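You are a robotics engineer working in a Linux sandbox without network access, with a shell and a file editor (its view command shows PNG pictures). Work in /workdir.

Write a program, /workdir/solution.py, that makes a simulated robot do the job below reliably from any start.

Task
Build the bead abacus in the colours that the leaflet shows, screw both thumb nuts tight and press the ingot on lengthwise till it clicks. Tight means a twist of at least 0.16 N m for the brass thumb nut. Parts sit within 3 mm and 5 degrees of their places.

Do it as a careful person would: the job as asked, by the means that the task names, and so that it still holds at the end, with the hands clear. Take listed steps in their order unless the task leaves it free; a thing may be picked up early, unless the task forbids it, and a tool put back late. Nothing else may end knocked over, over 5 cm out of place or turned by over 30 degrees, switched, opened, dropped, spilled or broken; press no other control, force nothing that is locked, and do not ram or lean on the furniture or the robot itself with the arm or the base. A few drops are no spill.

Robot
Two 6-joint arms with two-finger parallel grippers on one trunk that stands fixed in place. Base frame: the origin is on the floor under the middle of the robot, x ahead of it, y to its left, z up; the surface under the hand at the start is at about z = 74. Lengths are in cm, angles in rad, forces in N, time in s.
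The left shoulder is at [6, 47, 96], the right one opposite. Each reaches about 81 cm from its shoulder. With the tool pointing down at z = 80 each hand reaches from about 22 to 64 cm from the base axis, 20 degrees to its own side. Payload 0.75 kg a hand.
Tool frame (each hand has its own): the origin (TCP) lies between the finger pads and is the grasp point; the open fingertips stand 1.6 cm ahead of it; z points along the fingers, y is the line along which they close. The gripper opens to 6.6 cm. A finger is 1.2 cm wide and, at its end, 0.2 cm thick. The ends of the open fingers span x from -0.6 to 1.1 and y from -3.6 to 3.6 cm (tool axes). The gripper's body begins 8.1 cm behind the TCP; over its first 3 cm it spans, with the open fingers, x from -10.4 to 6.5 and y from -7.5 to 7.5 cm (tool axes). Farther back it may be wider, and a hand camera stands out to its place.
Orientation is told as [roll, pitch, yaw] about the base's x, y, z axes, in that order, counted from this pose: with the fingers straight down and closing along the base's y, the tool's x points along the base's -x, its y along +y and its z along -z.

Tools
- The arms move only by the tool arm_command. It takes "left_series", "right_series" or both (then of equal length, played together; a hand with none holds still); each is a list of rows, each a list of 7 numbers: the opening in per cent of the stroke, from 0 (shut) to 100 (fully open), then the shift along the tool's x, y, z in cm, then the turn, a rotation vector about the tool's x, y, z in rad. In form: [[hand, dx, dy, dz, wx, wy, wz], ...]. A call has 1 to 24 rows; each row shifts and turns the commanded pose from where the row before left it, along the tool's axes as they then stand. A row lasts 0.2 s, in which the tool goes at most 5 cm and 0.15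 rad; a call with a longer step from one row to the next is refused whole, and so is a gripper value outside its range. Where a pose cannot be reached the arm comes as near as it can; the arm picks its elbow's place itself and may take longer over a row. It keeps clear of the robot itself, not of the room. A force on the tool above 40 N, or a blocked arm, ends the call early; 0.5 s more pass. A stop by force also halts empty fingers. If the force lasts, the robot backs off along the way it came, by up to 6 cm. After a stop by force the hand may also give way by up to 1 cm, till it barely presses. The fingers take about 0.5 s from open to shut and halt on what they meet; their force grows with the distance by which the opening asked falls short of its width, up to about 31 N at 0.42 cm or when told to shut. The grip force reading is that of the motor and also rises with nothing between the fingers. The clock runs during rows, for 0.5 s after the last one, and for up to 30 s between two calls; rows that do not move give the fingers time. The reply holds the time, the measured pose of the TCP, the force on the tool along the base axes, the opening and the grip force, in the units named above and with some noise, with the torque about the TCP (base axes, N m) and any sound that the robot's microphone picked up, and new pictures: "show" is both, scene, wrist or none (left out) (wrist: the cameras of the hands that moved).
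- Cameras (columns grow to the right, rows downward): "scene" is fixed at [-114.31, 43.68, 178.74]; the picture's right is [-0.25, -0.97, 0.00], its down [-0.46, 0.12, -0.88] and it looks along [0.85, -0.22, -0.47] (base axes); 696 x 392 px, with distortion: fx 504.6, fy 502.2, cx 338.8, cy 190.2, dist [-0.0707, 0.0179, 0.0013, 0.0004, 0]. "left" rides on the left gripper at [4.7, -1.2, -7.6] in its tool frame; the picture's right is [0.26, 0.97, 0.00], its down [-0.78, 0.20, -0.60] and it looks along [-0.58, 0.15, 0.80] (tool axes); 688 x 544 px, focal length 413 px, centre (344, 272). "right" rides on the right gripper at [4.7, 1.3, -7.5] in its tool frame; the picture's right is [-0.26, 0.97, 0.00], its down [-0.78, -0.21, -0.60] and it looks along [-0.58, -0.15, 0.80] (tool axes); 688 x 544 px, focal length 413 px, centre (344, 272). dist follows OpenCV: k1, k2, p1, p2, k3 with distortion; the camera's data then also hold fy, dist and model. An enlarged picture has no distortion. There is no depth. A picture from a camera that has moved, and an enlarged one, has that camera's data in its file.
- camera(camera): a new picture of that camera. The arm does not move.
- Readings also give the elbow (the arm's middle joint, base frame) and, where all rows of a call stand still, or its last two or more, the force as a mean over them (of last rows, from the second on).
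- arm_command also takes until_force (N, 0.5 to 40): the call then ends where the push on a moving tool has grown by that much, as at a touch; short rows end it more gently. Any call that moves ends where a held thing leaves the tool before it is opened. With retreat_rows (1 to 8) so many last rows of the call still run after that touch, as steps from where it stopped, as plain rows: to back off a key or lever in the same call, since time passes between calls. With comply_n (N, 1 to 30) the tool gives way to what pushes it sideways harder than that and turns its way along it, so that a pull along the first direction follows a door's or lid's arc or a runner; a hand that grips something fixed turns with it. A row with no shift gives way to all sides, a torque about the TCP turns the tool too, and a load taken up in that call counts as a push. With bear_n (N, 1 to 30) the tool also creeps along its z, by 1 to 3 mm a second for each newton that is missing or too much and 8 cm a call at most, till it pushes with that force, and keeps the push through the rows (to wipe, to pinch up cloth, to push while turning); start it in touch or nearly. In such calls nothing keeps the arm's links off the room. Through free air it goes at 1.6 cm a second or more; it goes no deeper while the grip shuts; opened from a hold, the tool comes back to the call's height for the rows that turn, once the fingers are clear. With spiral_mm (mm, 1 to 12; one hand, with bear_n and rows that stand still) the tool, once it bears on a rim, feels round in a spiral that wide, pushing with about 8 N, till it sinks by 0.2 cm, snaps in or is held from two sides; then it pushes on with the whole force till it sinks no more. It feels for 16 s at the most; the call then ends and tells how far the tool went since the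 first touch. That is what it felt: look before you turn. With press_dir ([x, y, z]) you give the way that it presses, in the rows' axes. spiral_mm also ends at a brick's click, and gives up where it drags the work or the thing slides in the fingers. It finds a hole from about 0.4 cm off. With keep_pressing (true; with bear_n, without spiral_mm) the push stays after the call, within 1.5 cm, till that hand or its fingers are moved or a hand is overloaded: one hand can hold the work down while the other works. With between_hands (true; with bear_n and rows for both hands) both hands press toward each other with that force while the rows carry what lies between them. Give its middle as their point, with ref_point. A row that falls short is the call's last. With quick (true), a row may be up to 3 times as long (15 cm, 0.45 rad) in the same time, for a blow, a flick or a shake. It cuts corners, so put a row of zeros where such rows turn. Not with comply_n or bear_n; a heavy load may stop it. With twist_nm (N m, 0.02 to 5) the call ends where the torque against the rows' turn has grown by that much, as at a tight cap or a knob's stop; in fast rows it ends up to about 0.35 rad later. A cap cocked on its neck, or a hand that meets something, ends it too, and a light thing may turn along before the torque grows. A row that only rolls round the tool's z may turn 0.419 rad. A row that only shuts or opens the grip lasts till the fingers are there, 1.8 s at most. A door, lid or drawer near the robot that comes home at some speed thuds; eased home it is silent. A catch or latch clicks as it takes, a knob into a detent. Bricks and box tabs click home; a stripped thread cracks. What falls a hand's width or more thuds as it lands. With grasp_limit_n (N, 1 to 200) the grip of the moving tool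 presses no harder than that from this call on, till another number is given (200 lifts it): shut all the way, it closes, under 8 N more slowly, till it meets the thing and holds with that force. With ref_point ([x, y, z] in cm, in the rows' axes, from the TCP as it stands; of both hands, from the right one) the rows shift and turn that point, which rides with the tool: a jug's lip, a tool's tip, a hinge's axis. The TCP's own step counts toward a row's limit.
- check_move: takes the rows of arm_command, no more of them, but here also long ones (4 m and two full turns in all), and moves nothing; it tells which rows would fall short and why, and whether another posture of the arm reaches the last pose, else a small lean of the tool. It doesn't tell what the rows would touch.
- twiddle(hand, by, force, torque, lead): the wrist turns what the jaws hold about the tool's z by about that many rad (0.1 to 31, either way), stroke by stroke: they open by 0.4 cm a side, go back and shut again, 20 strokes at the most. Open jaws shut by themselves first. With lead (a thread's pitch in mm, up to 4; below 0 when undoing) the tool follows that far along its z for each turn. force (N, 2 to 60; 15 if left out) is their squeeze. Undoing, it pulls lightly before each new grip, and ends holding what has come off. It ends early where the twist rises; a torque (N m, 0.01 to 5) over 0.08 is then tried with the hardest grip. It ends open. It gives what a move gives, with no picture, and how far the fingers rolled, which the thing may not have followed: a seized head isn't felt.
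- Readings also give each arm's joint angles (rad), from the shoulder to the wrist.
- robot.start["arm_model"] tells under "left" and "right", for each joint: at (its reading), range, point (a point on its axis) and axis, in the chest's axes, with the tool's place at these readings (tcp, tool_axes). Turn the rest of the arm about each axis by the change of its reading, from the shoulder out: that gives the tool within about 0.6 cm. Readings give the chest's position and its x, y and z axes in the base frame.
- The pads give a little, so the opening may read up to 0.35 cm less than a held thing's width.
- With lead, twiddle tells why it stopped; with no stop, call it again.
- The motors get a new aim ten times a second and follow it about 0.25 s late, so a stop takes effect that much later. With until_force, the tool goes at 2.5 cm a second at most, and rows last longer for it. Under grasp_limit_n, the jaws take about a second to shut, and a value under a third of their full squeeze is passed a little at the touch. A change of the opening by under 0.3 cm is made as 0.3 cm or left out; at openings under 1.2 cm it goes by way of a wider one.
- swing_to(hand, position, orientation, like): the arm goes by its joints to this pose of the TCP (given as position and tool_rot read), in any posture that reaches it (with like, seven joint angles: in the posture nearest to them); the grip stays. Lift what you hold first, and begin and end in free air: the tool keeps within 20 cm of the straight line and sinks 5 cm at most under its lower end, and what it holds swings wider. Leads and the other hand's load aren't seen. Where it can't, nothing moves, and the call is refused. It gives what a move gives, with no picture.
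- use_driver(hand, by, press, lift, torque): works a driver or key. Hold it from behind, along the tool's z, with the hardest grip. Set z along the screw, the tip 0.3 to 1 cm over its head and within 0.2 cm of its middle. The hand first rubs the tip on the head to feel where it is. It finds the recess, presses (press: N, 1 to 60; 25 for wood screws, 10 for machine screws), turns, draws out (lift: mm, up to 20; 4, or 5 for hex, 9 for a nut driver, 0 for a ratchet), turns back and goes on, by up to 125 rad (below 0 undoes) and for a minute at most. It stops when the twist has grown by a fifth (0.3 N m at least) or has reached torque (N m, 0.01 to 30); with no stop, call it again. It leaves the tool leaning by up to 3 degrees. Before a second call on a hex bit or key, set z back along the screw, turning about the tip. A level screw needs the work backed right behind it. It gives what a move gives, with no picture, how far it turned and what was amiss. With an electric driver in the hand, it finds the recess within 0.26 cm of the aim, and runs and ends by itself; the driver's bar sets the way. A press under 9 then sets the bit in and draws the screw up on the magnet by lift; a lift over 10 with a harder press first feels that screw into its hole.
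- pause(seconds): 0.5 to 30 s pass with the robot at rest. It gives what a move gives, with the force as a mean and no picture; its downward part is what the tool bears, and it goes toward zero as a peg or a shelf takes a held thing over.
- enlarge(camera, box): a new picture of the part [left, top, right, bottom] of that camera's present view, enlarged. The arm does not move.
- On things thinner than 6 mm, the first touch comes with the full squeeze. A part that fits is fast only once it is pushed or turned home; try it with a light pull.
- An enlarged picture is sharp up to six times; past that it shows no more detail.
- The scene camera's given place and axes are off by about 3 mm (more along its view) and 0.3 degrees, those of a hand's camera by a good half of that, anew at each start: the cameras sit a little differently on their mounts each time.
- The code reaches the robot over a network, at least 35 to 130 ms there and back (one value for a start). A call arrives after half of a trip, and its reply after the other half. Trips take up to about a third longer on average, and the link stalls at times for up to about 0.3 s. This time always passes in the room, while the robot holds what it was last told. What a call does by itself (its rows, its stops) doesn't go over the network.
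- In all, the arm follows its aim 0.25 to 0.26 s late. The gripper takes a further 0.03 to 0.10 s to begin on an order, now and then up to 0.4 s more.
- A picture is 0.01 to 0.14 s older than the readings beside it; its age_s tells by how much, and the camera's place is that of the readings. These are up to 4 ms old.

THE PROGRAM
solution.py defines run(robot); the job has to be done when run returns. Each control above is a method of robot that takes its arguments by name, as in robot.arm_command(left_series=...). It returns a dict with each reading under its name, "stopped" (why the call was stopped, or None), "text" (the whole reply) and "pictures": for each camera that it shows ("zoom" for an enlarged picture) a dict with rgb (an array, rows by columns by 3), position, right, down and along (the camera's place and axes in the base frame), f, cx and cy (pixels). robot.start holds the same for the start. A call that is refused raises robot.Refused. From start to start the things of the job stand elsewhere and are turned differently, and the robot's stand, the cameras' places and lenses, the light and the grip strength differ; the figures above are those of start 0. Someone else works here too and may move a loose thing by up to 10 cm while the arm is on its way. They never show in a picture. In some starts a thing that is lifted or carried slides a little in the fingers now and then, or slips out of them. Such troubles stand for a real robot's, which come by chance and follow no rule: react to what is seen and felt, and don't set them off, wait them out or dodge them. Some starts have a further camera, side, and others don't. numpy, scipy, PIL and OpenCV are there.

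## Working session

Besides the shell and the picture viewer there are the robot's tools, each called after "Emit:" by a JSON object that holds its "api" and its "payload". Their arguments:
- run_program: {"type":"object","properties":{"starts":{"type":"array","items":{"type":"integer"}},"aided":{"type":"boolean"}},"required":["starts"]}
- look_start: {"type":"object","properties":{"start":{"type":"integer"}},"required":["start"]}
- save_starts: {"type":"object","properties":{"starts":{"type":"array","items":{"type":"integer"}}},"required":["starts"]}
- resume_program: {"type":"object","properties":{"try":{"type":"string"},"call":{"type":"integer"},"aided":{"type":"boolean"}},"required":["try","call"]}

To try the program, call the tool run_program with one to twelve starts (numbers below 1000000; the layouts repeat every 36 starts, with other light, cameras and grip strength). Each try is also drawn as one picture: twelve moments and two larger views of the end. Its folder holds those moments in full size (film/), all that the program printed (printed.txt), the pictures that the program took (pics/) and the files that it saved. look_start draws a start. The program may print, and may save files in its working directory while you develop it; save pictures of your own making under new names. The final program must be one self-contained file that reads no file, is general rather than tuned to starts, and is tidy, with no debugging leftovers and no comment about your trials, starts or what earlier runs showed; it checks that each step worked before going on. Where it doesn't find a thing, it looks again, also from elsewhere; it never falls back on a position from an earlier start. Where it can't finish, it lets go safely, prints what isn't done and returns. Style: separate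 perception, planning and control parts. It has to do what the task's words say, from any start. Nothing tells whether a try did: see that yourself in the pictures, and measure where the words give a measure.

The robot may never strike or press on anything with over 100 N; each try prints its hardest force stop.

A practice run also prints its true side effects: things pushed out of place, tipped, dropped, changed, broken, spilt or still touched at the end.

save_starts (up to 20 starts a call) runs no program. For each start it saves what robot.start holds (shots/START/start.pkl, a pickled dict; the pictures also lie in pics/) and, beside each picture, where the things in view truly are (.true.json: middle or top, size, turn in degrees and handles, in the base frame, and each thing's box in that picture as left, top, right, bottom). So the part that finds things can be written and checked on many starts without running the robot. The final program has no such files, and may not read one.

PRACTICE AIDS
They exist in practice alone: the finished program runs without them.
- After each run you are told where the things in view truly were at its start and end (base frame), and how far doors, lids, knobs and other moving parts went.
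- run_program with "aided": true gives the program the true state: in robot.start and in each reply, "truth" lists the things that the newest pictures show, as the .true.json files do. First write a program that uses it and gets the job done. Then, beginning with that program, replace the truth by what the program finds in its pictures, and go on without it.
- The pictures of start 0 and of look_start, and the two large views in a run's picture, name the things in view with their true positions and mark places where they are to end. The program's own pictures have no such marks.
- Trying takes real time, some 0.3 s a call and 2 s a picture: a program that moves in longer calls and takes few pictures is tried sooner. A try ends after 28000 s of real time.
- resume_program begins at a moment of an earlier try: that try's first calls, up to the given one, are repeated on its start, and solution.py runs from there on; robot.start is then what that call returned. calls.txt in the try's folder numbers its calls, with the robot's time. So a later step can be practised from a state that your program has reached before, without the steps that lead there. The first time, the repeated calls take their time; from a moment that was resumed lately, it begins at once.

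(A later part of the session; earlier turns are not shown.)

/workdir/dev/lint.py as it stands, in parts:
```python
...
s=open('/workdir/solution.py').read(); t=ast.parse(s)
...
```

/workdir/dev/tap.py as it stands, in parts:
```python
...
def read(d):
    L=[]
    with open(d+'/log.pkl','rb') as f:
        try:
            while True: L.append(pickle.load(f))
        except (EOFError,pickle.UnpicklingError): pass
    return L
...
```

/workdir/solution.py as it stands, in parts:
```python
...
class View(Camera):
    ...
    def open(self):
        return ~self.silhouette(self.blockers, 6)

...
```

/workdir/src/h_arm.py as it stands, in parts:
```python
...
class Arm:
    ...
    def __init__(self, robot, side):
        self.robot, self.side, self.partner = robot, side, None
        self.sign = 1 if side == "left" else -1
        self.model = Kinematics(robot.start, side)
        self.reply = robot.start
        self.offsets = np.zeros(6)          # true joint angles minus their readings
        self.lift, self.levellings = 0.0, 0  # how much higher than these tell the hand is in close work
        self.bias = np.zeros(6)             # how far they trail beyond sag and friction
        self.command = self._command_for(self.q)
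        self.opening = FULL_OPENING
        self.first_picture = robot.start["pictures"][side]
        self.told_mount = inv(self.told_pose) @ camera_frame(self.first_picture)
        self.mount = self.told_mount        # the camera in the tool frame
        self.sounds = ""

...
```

```bash
cd /workdir && cat src/d_view.py src/e_finding.py
```

```text
# ---------------------------------------------------------------- perception: pictures


def camera_frame(picture):
    left, _, right = np.linalg.svd(np.stack([picture[k] for k in ("right", "down", "along")], 1))
    return pose(picture["position"], left @ right)


class Camera:
    """The lens that took a picture, set in a given pose."""

    def __init__(self, picture, frame, blockers=()):
        self.focal = picture["f"]
        self.centre = np.array([picture["cx"], picture["cy"]]) - 0.5
        self.size = np.array(picture["rgb"].shape[1::-1])
        self.frame = frame
        self.blockers = list(blockers)      # (shape, pose) of what stands in the way

    @property
    def eye(self):
        return self.frame[:3, 3]

    def project(self, points):
        local = (points - self.eye) @ self.frame[:3, :3]
        return local[..., :2] / np.maximum(local[..., 2:], 0.5) * self.focal + self.centre

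    def inside(self, pixels, border=1):
        return ((pixels >= border) & (pixels < self.size - 1 - border)).all(-1)

    def hidden(self, points, bodies, margin=0.1):
        result = np.zeros(len(points), bool)
        for shape, T in bodies:
            back = inv(T)
            eye, local = apply(back, self.eye), apply(back, points)
            for solid in shape.solids:
                result |= solid.hides(eye, local, margin)
        return result

    def silhouette(self, bodies, grow=0):
        """The pixels that these bodies take up, grown or shrunk by so many."""
        mask = np.zeros(self.size[::-1], np.uint8)
        for shape, T in bodies:
            for solid in shape.solids:
                corners = self.project(apply(T, solid.corners)).round().astype(np.int32)
                cv2.fillConvexPoly(mask, cv2.convexHull(corners), 1)
        change = cv2.dilate if grow > 0 else cv2.erode
        return change(mask, np.ones((2 * abs(grow) + 1,) * 2, np.uint8)) > 0


class View(Camera):
    """A picture with the pose of the camera that took it."""

    def __init__(self, picture, frame, blockers=()):
        super().__init__(picture, frame, blockers)
        self.rgb = cv2.GaussianBlur(picture["rgb"].astype(np.float32), (0, 0), 0.8)

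    def sample(self, image, pixels):
        """Image values at a two-dimensional array of pixel positions."""
        return cv2.remap(image, pixels.astype(np.float32), None, cv2.INTER_LINEAR,
                         borderMode=cv2.BORDER_REPLICATE)

    @cached_property
    def open(self):
        return ~self.silhouette(self.blockers, 6)

    @cached_property
    def tint(self):
        """Log red over green, blue over green, and green, less those of the table nearby."""
        red, green, blue = np.moveaxis(np.log(self.rgb + 4), -1, 0)
        colour = np.dstack([red - green, blue - green, green])
        coarse, usable = np.ascontiguousarray(colour[4::8, 4::8]), self.open[4::8, 4::8]
        teal = usable & (coarse[..., 0] < -0.1) & (coarse[..., 2] > 3.3)
        table = np.median(coarse[teal], 0) if teal.sum() > 30 else np.float32([-0.24, -0.05, 4.7])
        for blur, tolerance in ((8, [0.15, 0.1, 0.6]), (3, [0.1, 0.07, 0.3])):
            weight = (usable & (np.abs(coarse - table) < tolerance).all(-1)).astype(np.float32)
            table = ((cv2.GaussianBlur(coarse * weight[..., None], (0, 0), blur) + 0.02 * table)
                     / (cv2.GaussianBlur(weight, (0, 0), blur)[..., None] + 0.02))
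        return (colour - cv2.resize(table, tuple(self.size))).astype(np.float16)

    @cached_property
    def bare(self):
        """The pixels that show nothing but table, in light or in shadow."""
        tint = np.maximum(self.tint, [-np.inf, -np.inf, 0]).astype(np.float32)
        return norm(tint / np.float32([0.12, 0.1, 0.27]), axis=-1) < 1.15


def trace(view, corners, spacing):
    """Evenly spaced points on a closed line, with the line's normals in the picture."""
    pixels = view.project(corners)
    step = np.roll(pixels, -1, 0) - pixels
    length = norm(step, axis=1) + 1e-9
    reach = np.append(0, np.cumsum(length))
    count = int(np.clip(reach[-1] / spacing, 12, 400))
    along = (np.arange(count) + 0.5) * reach[-1] / count
    k = np.searchsorted(reach, along) - 1
    share = (along - reach[k]) / length[k]
    depth = np.maximum((corners - view.eye) @ view.frame[:3, 2], 0.5)
    share = share * depth[k] / (share * depth[k] + (1 - share) * np.roll(depth, -1)[k])
    points = corners[k] + share[:, None] * (np.roll(corners, -1, 0) - corners)[k]
    return points, (step[:, ::-1] * [1, -1] / length[:, None])[k]


def visible_edges(view, shape, T, blockers=(), spacing=4):
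    """Points on the edges of a shape that the view should show, and their normals."""
    lines = [(apply(T, rim), None) for rim in shape.rims]
    for solid in shape.solids:
        corners = apply(T, solid.corners)
        hull = cv2.convexHull(view.project(corners).astype(np.float32), returnPoints=False)
        lines.append((corners[hull.ravel()], solid))
    traces = [trace(view, corners, spacing) for corners, _ in lines]
    points, normals = (np.vstack(column) for column in zip(*traces))
    owner = np.concatenate([[i] * len(t[0]) for i, t in enumerate(traces)])
    keep = view.inside(view.project(points), 4)
    points, normals, owner = points[keep], normals[keep], owner[keep]
    hidden = view.hidden(points, view.blockers + list(blockers))
    back = inv(T)
    eye, local = apply(back, view.eye), apply(back, points)
    for i, (_, solid) in enumerate(lines):
        if solid is not None and len(shape.solids) > 1:
            hidden |= (owner != i) & solid.hides(eye, local)
    return points[~hidden], normals[~hidden]


def find_edges(view, pixels, normals, spread):
    """Along each normal: how far off the likeliest edge lies, and its contrast."""
    offsets = np.arange(-np.ceil(2.5 * spread) - 1.5, np.ceil(2.5 * spread) + 1.6, 0.5)
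    places = pixels[:, None] + normals[:, None] * offsets[:, None]
    side = normals[:, None, ::-1] * [1, -1]
    profile = sum(view.sample(view.rgb, places + shift * side) for shift in (-1.5, 0, 1.5)) / 3
    step = profile[:, 2:] - profile[:, :-2]
    step -= 0.5 * step.mean(-1, keepdims=True)
    contrast = norm(step, axis=-1) / (profile.mean((1, 2))[:, None] + 25)
    before, peak, after = contrast[:, :-2], contrast[:, 1:-1], contrast[:, 2:]
    offsets = offsets[2:-2]
    peak = peak * ((peak >= before) & (peak >= after))
    best = (np.sqrt(peak) * np.exp(-0.25 * (offsets / spread) ** 2)).argmax(1)
    before, peak, after = (a[np.arange(len(best)), best] for a in (before, peak, after))
    bend = np.minimum(before - 2 * peak + after, -1e-6)
    return offsets[best] + np.clip(0.25 * (before - after) / bend, -0.25, 0.25), peak


@dataclass
class Fit:
    pose: np.ndarray
    support: float = 0.0        # share of the expected edges that were found in place
    count: int = 0              # how many edge points were in view


def fit_pose(view, shape, expected, freedom, start=None, blockers=(), spread=5.0, axes=np.eye(3)):
    """Moves a shape till its edges lie on those of the picture.

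    `freedom` gives the likely error of `expected`: three shifts and three turns, along `axes`.
    """
    T = expected if start is None else start
    axes = np.kron(np.eye(2), axes)
    stiffness = axes / np.maximum(freedom, 1e-4) ** 2 @ axes.T
    for spread in np.append(np.geomspace(max(spread, 1.2), 1.2, 5), [1.0, 1.0]):
        points, normals = visible_edges(view, shape, T, blockers)
        if len(points) < 10:
            return Fit(T)
        pixels = view.project(points)
        miss, contrast = find_edges(view, pixels, normals, spread)
        arm = points - T[:3, 3]
        motions = [np.broadcast_to(axis, arm.shape) for axis in np.eye(3)]
        motions += [np.cross(axis, arm) for axis in np.eye(3)]
        slope = np.stack([((view.project(points + 1e-4 * motion) - pixels) * normals).sum(1) / 1e-4
                          for motion in motions], 1)
        drift = np.append(T[:3, 3] - expected[:3, 3],
                          rotation_vector(T[:3, :3] @ expected[:3, :3].T))
        trust = 0.3 * contrast**2 / (contrast**2 + 0.04**2)
        step = np.zeros(6)
        for _ in range(4):
            weight = trust / (1 + ((miss - slope @ step) / spread) ** 2) ** 2
            step = np.linalg.solve((slope.T * weight) @ slope + stiffness,
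                                   (slope.T * weight) @ miss - stiffness @ drift)
        T = pose(T[:3, 3] + step[:3], rotation(step[3:]) @ T[:3, :3])
    found = (np.abs(miss - slope @ step) < 1.3) & (contrast > 0.03)
    return Fit(T, found.mean(), len(found))
# ---------------------------------------------------------------- perception: finding parts

TINTS = {"red": ((2.0, 0.17, -1.6), (1.2, 0.04, -0.9)),         # from matt to glaring
         "green": ((-0.38, -0.16, 0.44), (-0.16, -0.07, 0.33)),
         "white": ((0.35, -0.03, 0.62), (0.16, 0.05, 0.25)),
         "yellow": ((0.5, -2.0, 0.38), (0.24, -0.55, 0.28)),
         "nut": ((0.52, -1.25, -0.65), (0.37, -0.8, -0.6)),
         "ingot": ((0.66, -2.0, -0.1), (0.63, -1.1, -0.17)),
         "beam": ((0.52, -0.38, 0.38), (0.2, -0.19, 0.35)),
         "rail": ((0.85, -0.22, -0.55), (0.31, 0.0, 0.15)),
         "table": ((-0.1, 0.03, -1.2), (0.0, 0.0, 0.1))}


@dataclass(eq=False)
class Part:
    kind: str
    pose: np.ndarray

    @property
    def xy(self):
        return self.pose[:2, 3]

    @property
    def middle(self):
        return apply(self.pose, UP * SIZE[self.kind][2] / 2)

    @property
    def outline(self):
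        """Points close together on its footprint."""
        length, width, _ = SIZE[self.kind]
        local = grid(np.linspace(-length / 2, length / 2, int(length) + 1),
                     np.linspace(-width / 2, width / 2, int(width) + 1), [0.0])
        return apply(self.pose, local)[:, :2]

    def gap(self, xy):
        return outline_gap(xy, self.pose, SIZE[self.kind], corner_of(self.kind))


def on_table(shift, turn=0.0):
    """The freedom of something that lies flat."""
    return np.array([shift, shift, 0, 0, 0, turn])


def tint_gaps(tints, kinds):
    """How far each tint lies from the range of each of these materials."""
    scale = np.array([0.07, 0.08, 0.2])
    matt, glaring = (np.array([TINTS[kind][end] for kind in kinds]) / scale for end in (0, 1))
    off, span = np.clip(tints, -2, 2)[..., None, :] / scale - matt, glaring - matt
    share = np.clip((off * span).sum(-1) / (span**2).sum(-1), 0, 1)
    return norm(off - share[..., None] * span, axis=-1)


def material(views, body, kinds=tuple(TINTS)):
    """Which material shows where the body should be; None if that can't be seen."""
    tints = np.vstack([view.tint[view.silhouette([body], -2) & view.open] for view in views])
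    if len(tints) < 30:
        return None
    return kinds[tint_gaps(np.median(tints.astype(float), 0), kinds).argmin()]


class Plan:
    """Views laid over one another on one level, as if seen from straight above."""
    CELL = 0.3
    XY = np.stack(np.meshgrid(np.arange(10, 88, CELL), np.arange(-72, 72, CELL), indexing="ij"), -1)

    def __init__(self, views, z, tall=()):
        points = np.dstack([self.XY, np.full(self.XY.shape[:2], z)])
        seen, bare = np.zeros((2, *self.XY.shape[:2]))
        for view in views:
            pixels = view.project(points)
            steep = norm(self.XY - view.eye[:2], axis=-1) < 1.4 * (view.eye[2] - z)
            unhidden = np.uint8(view.open & ~view.silhouette(tall, 3))
            shown = steep & view.inside(pixels) & (view.sample(unhidden, pixels) > 0)
            seen += shown
            bare += shown * view.sample(np.float32(view.bare), pixels)
        self.bare = bare > 0.3 * seen
        self.covered = (seen > 0) & ~self.bare

    @classmethod
    def cell(cls, xy):
        index = np.rint((np.asarray(xy) - cls.XY[0, 0]) / cls.CELL).astype(int)
        return tuple(np.moveaxis(np.clip(index, 0, np.subtract(cls.XY.shape[:2], 1)), -1, 0))

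    @classmethod
    def distance_to(cls, cells):
        return cv2.distanceTransform(np.uint8(~cells), cv2.DIST_L2, 5) * cls.CELL

    def search(self, size, yaws, least, corner=0.0):
        """Places (x, y, yaw) where that outline is covered with bare table round it, best first."""
        steps = np.arange(-(reach := int((norm(size[:2]) / 2 + 1.5) / self.CELL)), reach + 1)
        patch = np.stack(np.meshgrid(steps, steps, indexing="ij"), -1) * self.CELL
        evidence = np.float32(self.covered) - self.bare
        best, best_yaw = np.full((2, *evidence.shape), -2.0)
        for yaw in yaws:
            gap = outline_gap(patch, upright(0, 0, 0, yaw), size, corner)
            inner, band = gap < -0.3, (gap > 0.6) & (gap < 1.3)
            score = cv2.filter2D(evidence, -1, inner / inner.sum() - band / band.sum(),
                                 borderType=cv2.BORDER_CONSTANT)
            score = cv2.GaussianBlur(score, (0, 0), 0.8)
            best_yaw[score > best] = yaw
            best = np.maximum(best, score)
        places = []
        while best.max() > least and len(places) < 40:
            peak = np.unravel_index(best.argmax(), best.shape)
            places.append((*self.XY[peak], best_yaw[peak]))
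            taken = upright(*self.XY[peak], 0, best_yaw[peak])
            best[outline_gap(self.XY, taken, size, corner) < 0.9] = -2
        return places


def spot_small_parts(view, table):
    """The beads, nuts and ingots that one view shows."""
    parts = []
    for x, y, _ in Plan([view], table + 0.9).search((2.4, 2.4), [0.0], 1.1, corner=1.2):
        kind = material([view], (SHAPES["nut"], upright(x, y, table - 0.2)))
        if kind in SMALL:
            yaws = np.arange(4) * np.pi / 4 if kind == "ingot" else [0.0]
            fits = [fit_pose(view, SHAPES[kind], upright(x, y, table, yaw),
                             on_table(0.5, 0.5 * (kind == "ingot")), spread=3) for yaw in yaws]
            fit = max(fits, key=lambda fit: fit.support)
            if fit.support > 0.55:
                parts.append(Part(kind, fit.pose))
    return parts


def camera_mount(pictures, told_mount):
    """The camera's true place on the gripper, from where it sees the open fingers."""
    freedom = np.array([0.1, 0.1, 0.15, 0.003, 0.003, 0.003])
    fits = [fit_pose(View(picture, told_mount), finger_shape(FULL_OPENING), np.eye(4), freedom,
                     spread=14) for picture in pictures]
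    good = np.array([fit.pose for fit in fits if fit.support > max(f.support for f in fits) - 0.05])
    turn = np.median(rotation_vector(good[:, :3, :3]), 0)
    return inv(pose(np.median(good[:, :3, 3], 0), rotation(turn))) @ told_mount


def calibrate(shots, table):
    """Joint offsets for which all the pictures agree on where the small parts lie.

    A shot is (arm model, camera mount, joint readings, view). Returns the offsets by arm
    model, or None if the pictures have too little in common.
    """
    models = list(dict.fromkeys(shot[0] for shot in shots))
    seen = [(i, part) for i, shot in enumerate(shots) for part in spot_small_parts(shot[3], table)]
    if len(seen) < 20:
        return None
    source, kinds = np.array([i for i, _ in seen]), np.array([part.kind for _, part in seen])
    rays = np.array([apply(inv(shots[i][3].frame), part.middle) for i, part in seen])
    levels = np.array([part.middle[2] for _, part in seen])
    first, second = np.nonzero((kinds[:, None] == kinds) & (source[:, None] < source))
    noise = np.hypot(*norm(rays, axis=1)[[first, second]]) / 250
    likely = np.tile(rad([1.0, 1.0, 1.0, 2.5, 1.0, 2.5]), len(models))

    def gaps(offsets):
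        by_model = dict(zip(models, offsets.reshape(-1, 6)))
        frames = np.array([model.forward(q + by_model[model]) @ mount
                           for model, mount, q, _ in shots])[source]
        ways = np.einsum("nij,nj->ni", frames[:, :3, :3], rays)
        spots = frames[:, :2, 3] + ways[:, :2] * ((levels - frames[:, 2, 3]) / ways[:, 2])[:, None]
        return spots[first] - spots[second]

    offsets = np.zeros(len(likely))
    for scale in np.geomspace(3.0, 0.4, 16):
        miss = gaps(offsets)
        slope = np.stack([(gaps(offsets + step) - miss).ravel() / 1e-5
                          for step in 1e-5 * np.eye(len(offsets))], 1)
        match = np.exp(-0.5 * (miss**2).sum(1) / scale**2)
        weight = np.repeat(match / (noise**2 + (scale - 0.4) ** 2) / 3, 2)
        offsets -= np.linalg.solve((slope.T * weight) @ slope + np.diag(likely**-2),
                                   (slope.T * weight) @ miss.ravel() + offsets / likely**2)
    matched = np.concatenate([source[first[match > 0.3]], source[second[match > 0.3]]])
    if min(sum(shots[i][0] is model for i in matched) for model in models) < 25:
        return None
    return dict(zip(models, offsets.reshape(-1, 6)))
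```

```bash
cd /workdir && cat src/f_scene.py src/f_seen_close.py
```

```text
# ---------------------------------------------------------------- perception: the leaflet

# Where on the sheet the bead steps show the middle one of their three new beads.
BEAD_STEPS = np.array([[-5.05, 21.6], [5.05, 22.05], [15.2, 22.55], [-15.15, 14.1], [5.05, 15.4]])
NEXT_ROD = np.array([1.27, -0.18])


def on_sheet(leaflet, places):
    return apply(leaflet @ SHEET, np.insert(places, 2, 0.0, axis=-1))


def find_leaflet(views, table):
    """The stand of the sheet for which the views show paper inside its edge and none outside."""
    places = grid(np.arange(-24, 24.1, 2), np.arange(-3, 34, 2))
    gap = outline_gap(places, upright(0, SHEET_SIZE[1] / 2, 0), SHEET_SIZE)
    places, wanted = places[gap > -3.5], -np.sign(gap[gap > -3.5])
    papers = []
    for view in views:
        red, blue, light = np.moveaxis(view.tint, -1, 0)
        paper = (np.abs(red - 0.25) < 0.2) & (np.abs(blue) < 0.15) & (light > -0.15)
        papers.append(np.pad((np.float32(paper) - 0.35) * view.open, 1))
    stands = grid(np.arange(44, 84, 3), np.arange(-39, 40, 3), rad(np.arange(-130, -49, 10)))
    for step in (1.0, 0.35, 0.0):
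        frames = pose(np.insert(stands[:, :2], 2, table, axis=1), about(2, stands[:, 2]))
        points = on_sheet(frames, places)
        score = sum(view.sample(paper, view.project(points) + 1) @ wanted
                    for view, paper in zip(views, papers))
        stands = stands[score.argmax()] + step * grid(*[np.arange(-3, 4)] * 3) * [1, 1, rad(3)]
    return frames[score.argmax()] if score.max() > 40 else None


def locate_leaflet(view, leaflet):
    """The leaflet's exact pose, by an outline that parts paper from the rest, as printed lines don't."""
    best, best_score = None, 0.8
    for shift in np.arange(-12, 12.1, 1.2):
        fit = fit_pose(view, SHEET_SHAPE, leaflet @ upright(shift, 0, 0),
                       np.array([0.5, 0.5, 0.2, 0.01, 0.01, 0.02]), spread=8)
        if fit.support > 0.6 and fit.count > 90:
            points, normals = visible_edges(view, SHEET_SHAPE, fit.pose)
            across = view.project(points)[:, None] + normals[:, None] * [[-3.5], [3.5]]
            steps = np.diff(np.log(view.sample(view.rgb, across) + 4), axis=1)[:, 0]
            if (score := fit.support * np.mean(norm(steps, axis=1) > 0.15)) > best_score:
                best, best_score = fit.pose, score
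    return best


def read_leaflet(sights):
    """The colours of the five rows of beads from the bottom up, with None for an unread row.

    Each sight is a view with the leaflet's pose in it.
    The rows are the same from either side, so both outer beads vote on one colour.
    """
    patch = grid(np.linspace(-0.25, 0.25, 5), np.linspace(-0.12, 0.2, 4))
    votes = np.zeros((len(BEAD_STEPS), 2, len(COLOURS)))
    for view, leaflet in sights:
        for (row, step), rod in product(enumerate(BEAD_STEPS), (-1, 0, 1)):
            centres = np.array([step + rod * NEXT_ROD, step + [-3.9, 0]])
            pixels = view.project(on_sheet(leaflet, centres[:, None] + patch))
            if view.inside(pixels).all() and view.sample(np.uint8(view.open), pixels).all():
                bead, paper = np.log(view.sample(view.rgb, pixels) + 4).mean(1)
                red, green, blue = bead - paper
                lead = {"red": red - green - 0.1, "green": 2 * (green - red), "white": 0.17,
                        "yellow": green - blue - 0.05}
                votes[row, abs(rod), COLOURS.index(max(lead, key=lead.get))] += 1
    clear = (votes.max(-1) > votes.sum(-1) / 2).all(-1)
    return [(COLOURS[outer], COLOURS[middle], COLOURS[outer]) if read else None
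            for (middle, outer), read in zip(votes.argmax(-1), clear)]


# ---------------------------------------------------------------- perception: the whole table


def best_fit(views, shape, expected, freedom):
    fits = [fit_pose(view, shape, expected, freedom) for view in views]
    return max(fits, key=lambda fit: fit.support**3 * fit.count)


def find_foot(views, table):
    for x, y, yaw in Plan(views, table + 2.2).search(FOOT_SIZE, rad(np.arange(0, 180, 4)), 1.2):
        fit = best_fit(views, SHAPES["foot"], upright(x, y, table, yaw), on_table(0.5, 0.04))
        if fit.support > 0.5:
            return Part("foot", fit.pose)
    return None


def find_bars(views, table, tall, kinds):
    bars = {}
    for x, y, yaw in Plan(views, table + 1.2, tall).search((20, 2.8), rad(np.arange(0, 180, 3)), 1.2):
        guess = upright(x, y, table, yaw)
        kind = material(views, (SHAPES["beam"], guess))
        if kind in kinds and kind not in bars:
            fit = best_fit(views, SHAPES[kind], guess, on_table(0.5, 0.04))
            if fit.support > 0.6:
                bars[kind] = Part(kind, fit.pose)
    return list(bars.values())


def find_small_parts(views, table, plan, bars):
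    """Merges what the views show singly, and drops what another view shows to be bare table."""
    sightings = [part for view in views for part in spot_small_parts(view, table)]
    parts = []
    while sightings:
        group = max(([other for other in sightings if norm(other.xy - part.xy) < 1.0]
                     for part in sightings), key=len)
        sightings = [part for part in sightings if part not in group]
        kind = Counter(part.kind for part in group).most_common(1)[0][0]
        group = [part for part in group if part.kind == kind]
        xy = np.median([part.xy for part in group], 0)
        yaw = np.angle(sum(np.exp(2j * yaw_of(part.pose)) for part in group)) / 2
        apart = all(other.gap(xy) > 0.7 for other in parts + bars)
        if apart and plan.covered[Plan.cell(xy + circle(0.6, 0)[:, :2])].mean() > 0.7:
            parts.append(Part(kind, upright(*xy, table, yaw)))
    return parts


class Scene:
    """What lies where on the table, from a round of views."""

    def __init__(self, views, table, leaflet, foot, earlier=None):
        self.table, self.leaflet, self.foot = table, leaflet, foot
        self.mounted = earlier.mounted if earlier else []   # parts on the foot, posed in its frame
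        self.misses = earlier.misses if earlier else []     # tool poses that led to a setback
        if earlier and abs(wrap(yaw_of(foot.pose) - yaw_of(earlier.foot.pose))) > np.pi / 2:
            foot.pose = foot.pose @ upright(0, 0, 0, np.pi)
        tall = [(self.shape_of(foot), foot.pose), (Shape([LEAFLET]), leaflet)]
        plan = Plan(views, table + 0.9, tall)
        bars = find_bars(views, table, tall, set(BARS) - {slot.kind for slot in self.mounted})
        self.parts = bars + find_small_parts(views, table, plan, bars)
        self._map_the_rest(plan)

    def place_foot(self, seen):
        """Notes the foot as standing on the table, with its pins' tips where a view had them."""
        self.foot.pose = upright(*apply(seen, UP * RAIL_TOP)[:2], self.table, yaw_of(seen))

    def shape_of(self, part, but=()):
        """A part's shape; the foot's takes in what is mounted on it."""
        if part is not self.foot:
            return SHAPES[part.kind]
        return Shape(SHAPES["foot"].solids + [Solid(apply(slot.pose, solid.corners))
                                              for slot in self.mounted if slot not in but
                                              for solid in SHAPES[slot.kind].solids])

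    def _map_the_rest(self, plan):
        """Distance maps: to the table's edge, and to small and large things that aren't ours."""
        def opened(cells, width):
            disc = cv2.getStructuringElement(cv2.MORPH_ELLIPSE, (int(width / Plan.CELL) | 1,) * 2)
            return cv2.morphologyEx(np.uint8(cells), cv2.MORPH_OPEN, disc) > 0

        pieces, _ = ndimage.label(opened(plan.bare, 2.0))
        top = pieces == np.bincount(pieces.ravel())[1:].argmax() + 1
        top = cv2.fillConvexPoly(np.uint8(top), cv2.convexHull(cv2.findNonZero(np.uint8(top))), 1) > 0
        strange = plan.covered & top
        for part in [self.foot, *self.parts]:
            strange &= part.gap(Plan.XY) > 1.0
        self.to_edge = Plan.distance_to(~top)
        self.to_clutter = {3.0: Plan.distance_to(opened(strange, 1.2)),     # by likely height
                           14.0: Plan.distance_to(opened(strange, 4.0))}
# ---------------------------------------------------------------- perception: close up

NEARLY_UPRIGHT = np.array([0.4, 0.4, 0.15, 0.005, 0.005, 0.03])     # likely error of the foot's pose


def search_pose(view, shape, expected, freedom, shifts, spread=8, enough=0.75, **options):
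    """Fits a shape from one start after another, till one fit is convincing."""
    best = Fit(expected)
    for shift in sorted(shifts, key=norm):
        fit = fit_pose(view, shape, shifted(expected, shift), freedom, spread=spread, **options)
        best = max(best, fit, key=lambda fit: fit.support * (fit.count >= 25))
        if best.support > enough:
            break
    return best


def looks_like(view, kind, T):
    """Whether a body whose outline fits has the right colour, rather than a rival's of its shape."""
    rivals = COLOURS if kind in COLOURS else (kind,)
    return material([view], (SHAPES[kind], T), (*rivals, "table")) == kind


def fit_loose(view, scene, part):
    """Two fits of a loose part: at the height where it lay, and at that which its size tells."""
    around = [(scene.shape_of(other), other.pose) for other in [scene.foot, *scene.parts]
              if other is not part and other.gap(part.xy) < 12]
    turn = {"ingot": 0.2, "beam": 0.05, "rail": 0.05}.get(part.kind, 0.0)
    shape = SHAPES[part.kind]
    level = search_pose(view, shape, part.pose, np.array([0.5, 0.5, 0.06, 0, 0, turn]),
                        grid([-0.6, 0, 0.6], [-0.6, 0, 0.6], [0]), blockers=around)
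    sight = Part(part.kind, level.pose).middle - view.eye
    sized = search_pose(view, shape, level.pose, np.array([0.4, 0.4, 0.4, 0, 0, turn]),
                        np.outer([-0.7, -0.35, 0, 0.35, 0.7], sight / sight[2]), spread=3, enough=0.9,
                        blockers=around)
    return level, sized


def excess_height(view, scene, part):
    """How much too high a part seems to lie; None if that is unsure, as with a nut's gleaming rim."""
    sized = fit_loose(view, scene, part)[1]
    sure = part.kind != "nut" and sized.support > 0.8 and looks_like(view, part.kind, sized.pose)
    return sized.pose[2, 3] - part.pose[2, 3] if sure else None


def locate_part(view, scene, part):
    """A loose part's exact pose; None if it no longer lies where it did."""
    level, sized = fit_loose(view, scene, part)
    fits = max(level.support, sized.support - 0.1) > 0.42
    return level.pose if fits and looks_like(view, part.kind, level.pose) else None


def locate_foot(view, scene, expected, held=(), reach=2):
    """The foot's pose, as this view has it; None if it isn't within some mm times `reach`."""
    steps = 0.7 * np.arange(-reach, reach + 1)
    shifts = grid(steps, steps, [-0.45, 0, 0.45] if reach else [0])
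    fit = search_pose(view, scene.shape_of(scene.foot), expected, NEARLY_UPRIGHT,
                      shifts[norm(shifts, axis=1) <= 0.81 * reach], blockers=held)
    return fit.pose if fit.support > 0.55 and fit.count > 50 else None


def locate_held(view, tool, part):
    """The pose in the tool frame of a part between the fingers; None if it isn't there."""
    skew = 0.15 if part.kind == "ingot" else 0.02
    shifts = grid([-0.6, 0, 0.6], [0], [-0.5, 0, 0.5]) @ tool[:3, :3].T
    fit = search_pose(view, SHAPES[part.kind], tool @ part.pose,
                      np.array([0.3, 0.1, 0.2, 0.015, 0.05, skew]), shifts, axes=tool[:3, :3])
    return inv(tool) @ fit.pose if fit.support > 0.5 else None


def locate_nut(view, expected):
    """The pose of a nut on its stud, between the open fingers; None if it isn't there."""
    fit = search_pose(view, SHAPES["nut"], expected, np.array([0.4, 0.4, 0.25, 0, 0, 0]),
                      grid([-0.35, 0, 0.35], [-0.35, 0, 0.35], [0]))
    return fit.pose if fit.support > 0.5 else None


def stayed_put(before, after, shape, T, held):
    """Whether most edges of a body are in the second view just where they were in the first."""
    T = fit_pose(before, shape, T, NEARLY_UPRIGHT, blockers=[held], spread=8).pose
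    points, normals = visible_edges(before, shape, T, [held])
    first, contrast = find_edges(before, before.project(points), normals, 1.5)
    second, _ = find_edges(after, after.project(points), normals, 5)
    clear = (np.abs(first) < 1.5) & (contrast > 0.05) & ~after.hidden(points, after.blockers)
    return np.sum(np.abs(second - first)[clear] < 1.5) > 0.6 * clear.sum()


def locate_mounted(view, scene, foot, slot):
    """The pose in the foot of a slot's part, if one of the right kind is on that pin.

    Nuts and the ingot are also looked for above their seats, where they stand till fastened.
    """
    heights = (0, 0.3, 0.6) if slot.kind in FASTENED else (0,)
    turn = 0.3 * (slot.kind == "ingot")
    fit = search_pose(view, SHAPES[slot.kind], foot @ slot.pose, np.array([0.1, 0.1, 0.15, 0, 0, turn]),
                      np.outer(heights, UP), spread=5,
                      blockers=[(scene.shape_of(scene.foot, but=[slot]), foot)])
    return inv(foot) @ fit.pose if fit.support > 0.5 and looks_like(view, slot.kind, fit.pose) else None


def is_seated(slot, seen):
    """Whether a part with this pose in the foot is within 3 mm and 5 degrees of its place."""
    off = inv(slot.pose) @ seen
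    return norm(off[:3, 3]) < 0.3 and abs(yaw_of(off)) < rad(5)
```

```bash
cd /workdir && python3 - <<'E'
p='src/h_arm.py'; s=open(p).read()
old='''        self.lift, self.levellings = 0.0, 0  # how much higher than these tell the hand is in close work
        self.bias = np.zeros(6)             # how far they trail beyond sag and friction
'''
new='''        self.bias = np.zeros(6)             # how far they trail beyond sag and friction
        self.lift = 0.0                     # how much higher the hand is in close work than they tell
        self.levellings = 0                 # how many looks that rests on
'''
assert s.count(old)==1
open(p,'w').write(s.replace(old,new))
E
python3 dev/build.py && python3 dev/lint.py && cp solution.py snap/final_v2.py && head -30 solution.py && grep -n -i "debug\|trial\|start [0-9]\|earlier run\|open(" solution.py
```

```text
final 2208 lines
unused def run
undefined set()
long lines []
"""Builds the bead abacus with two soft arms and their hand cameras.

Lengths are in cm, angles in rad, forces in N. The file has five parts: geometry,
the kit's shapes, perception, planning, control; the job itself comes last.
"""
from collections import Counter
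from contextlib import contextmanager, suppress
from dataclasses import dataclass, field
from functools import cached_property
from itertools import islice, product

import cv2
import numpy as np
from numpy.linalg import inv, norm
from scipy import ndimage
from scipy.spatial import ConvexHull
from scipy.spatial.transform import Rotation

rad = np.radians


# ---------------------------------------------------------------- geometry

DOWN = np.diag([-1.0, 1.0, -1.0])       # tool axes with the fingers straight down
UP = np.array([0.0, 0.0, 1.0])


def rotation(vector):
    return cv2.Rodrigues(np.asarray(vector, float))[0]

335:    def open(self):
```

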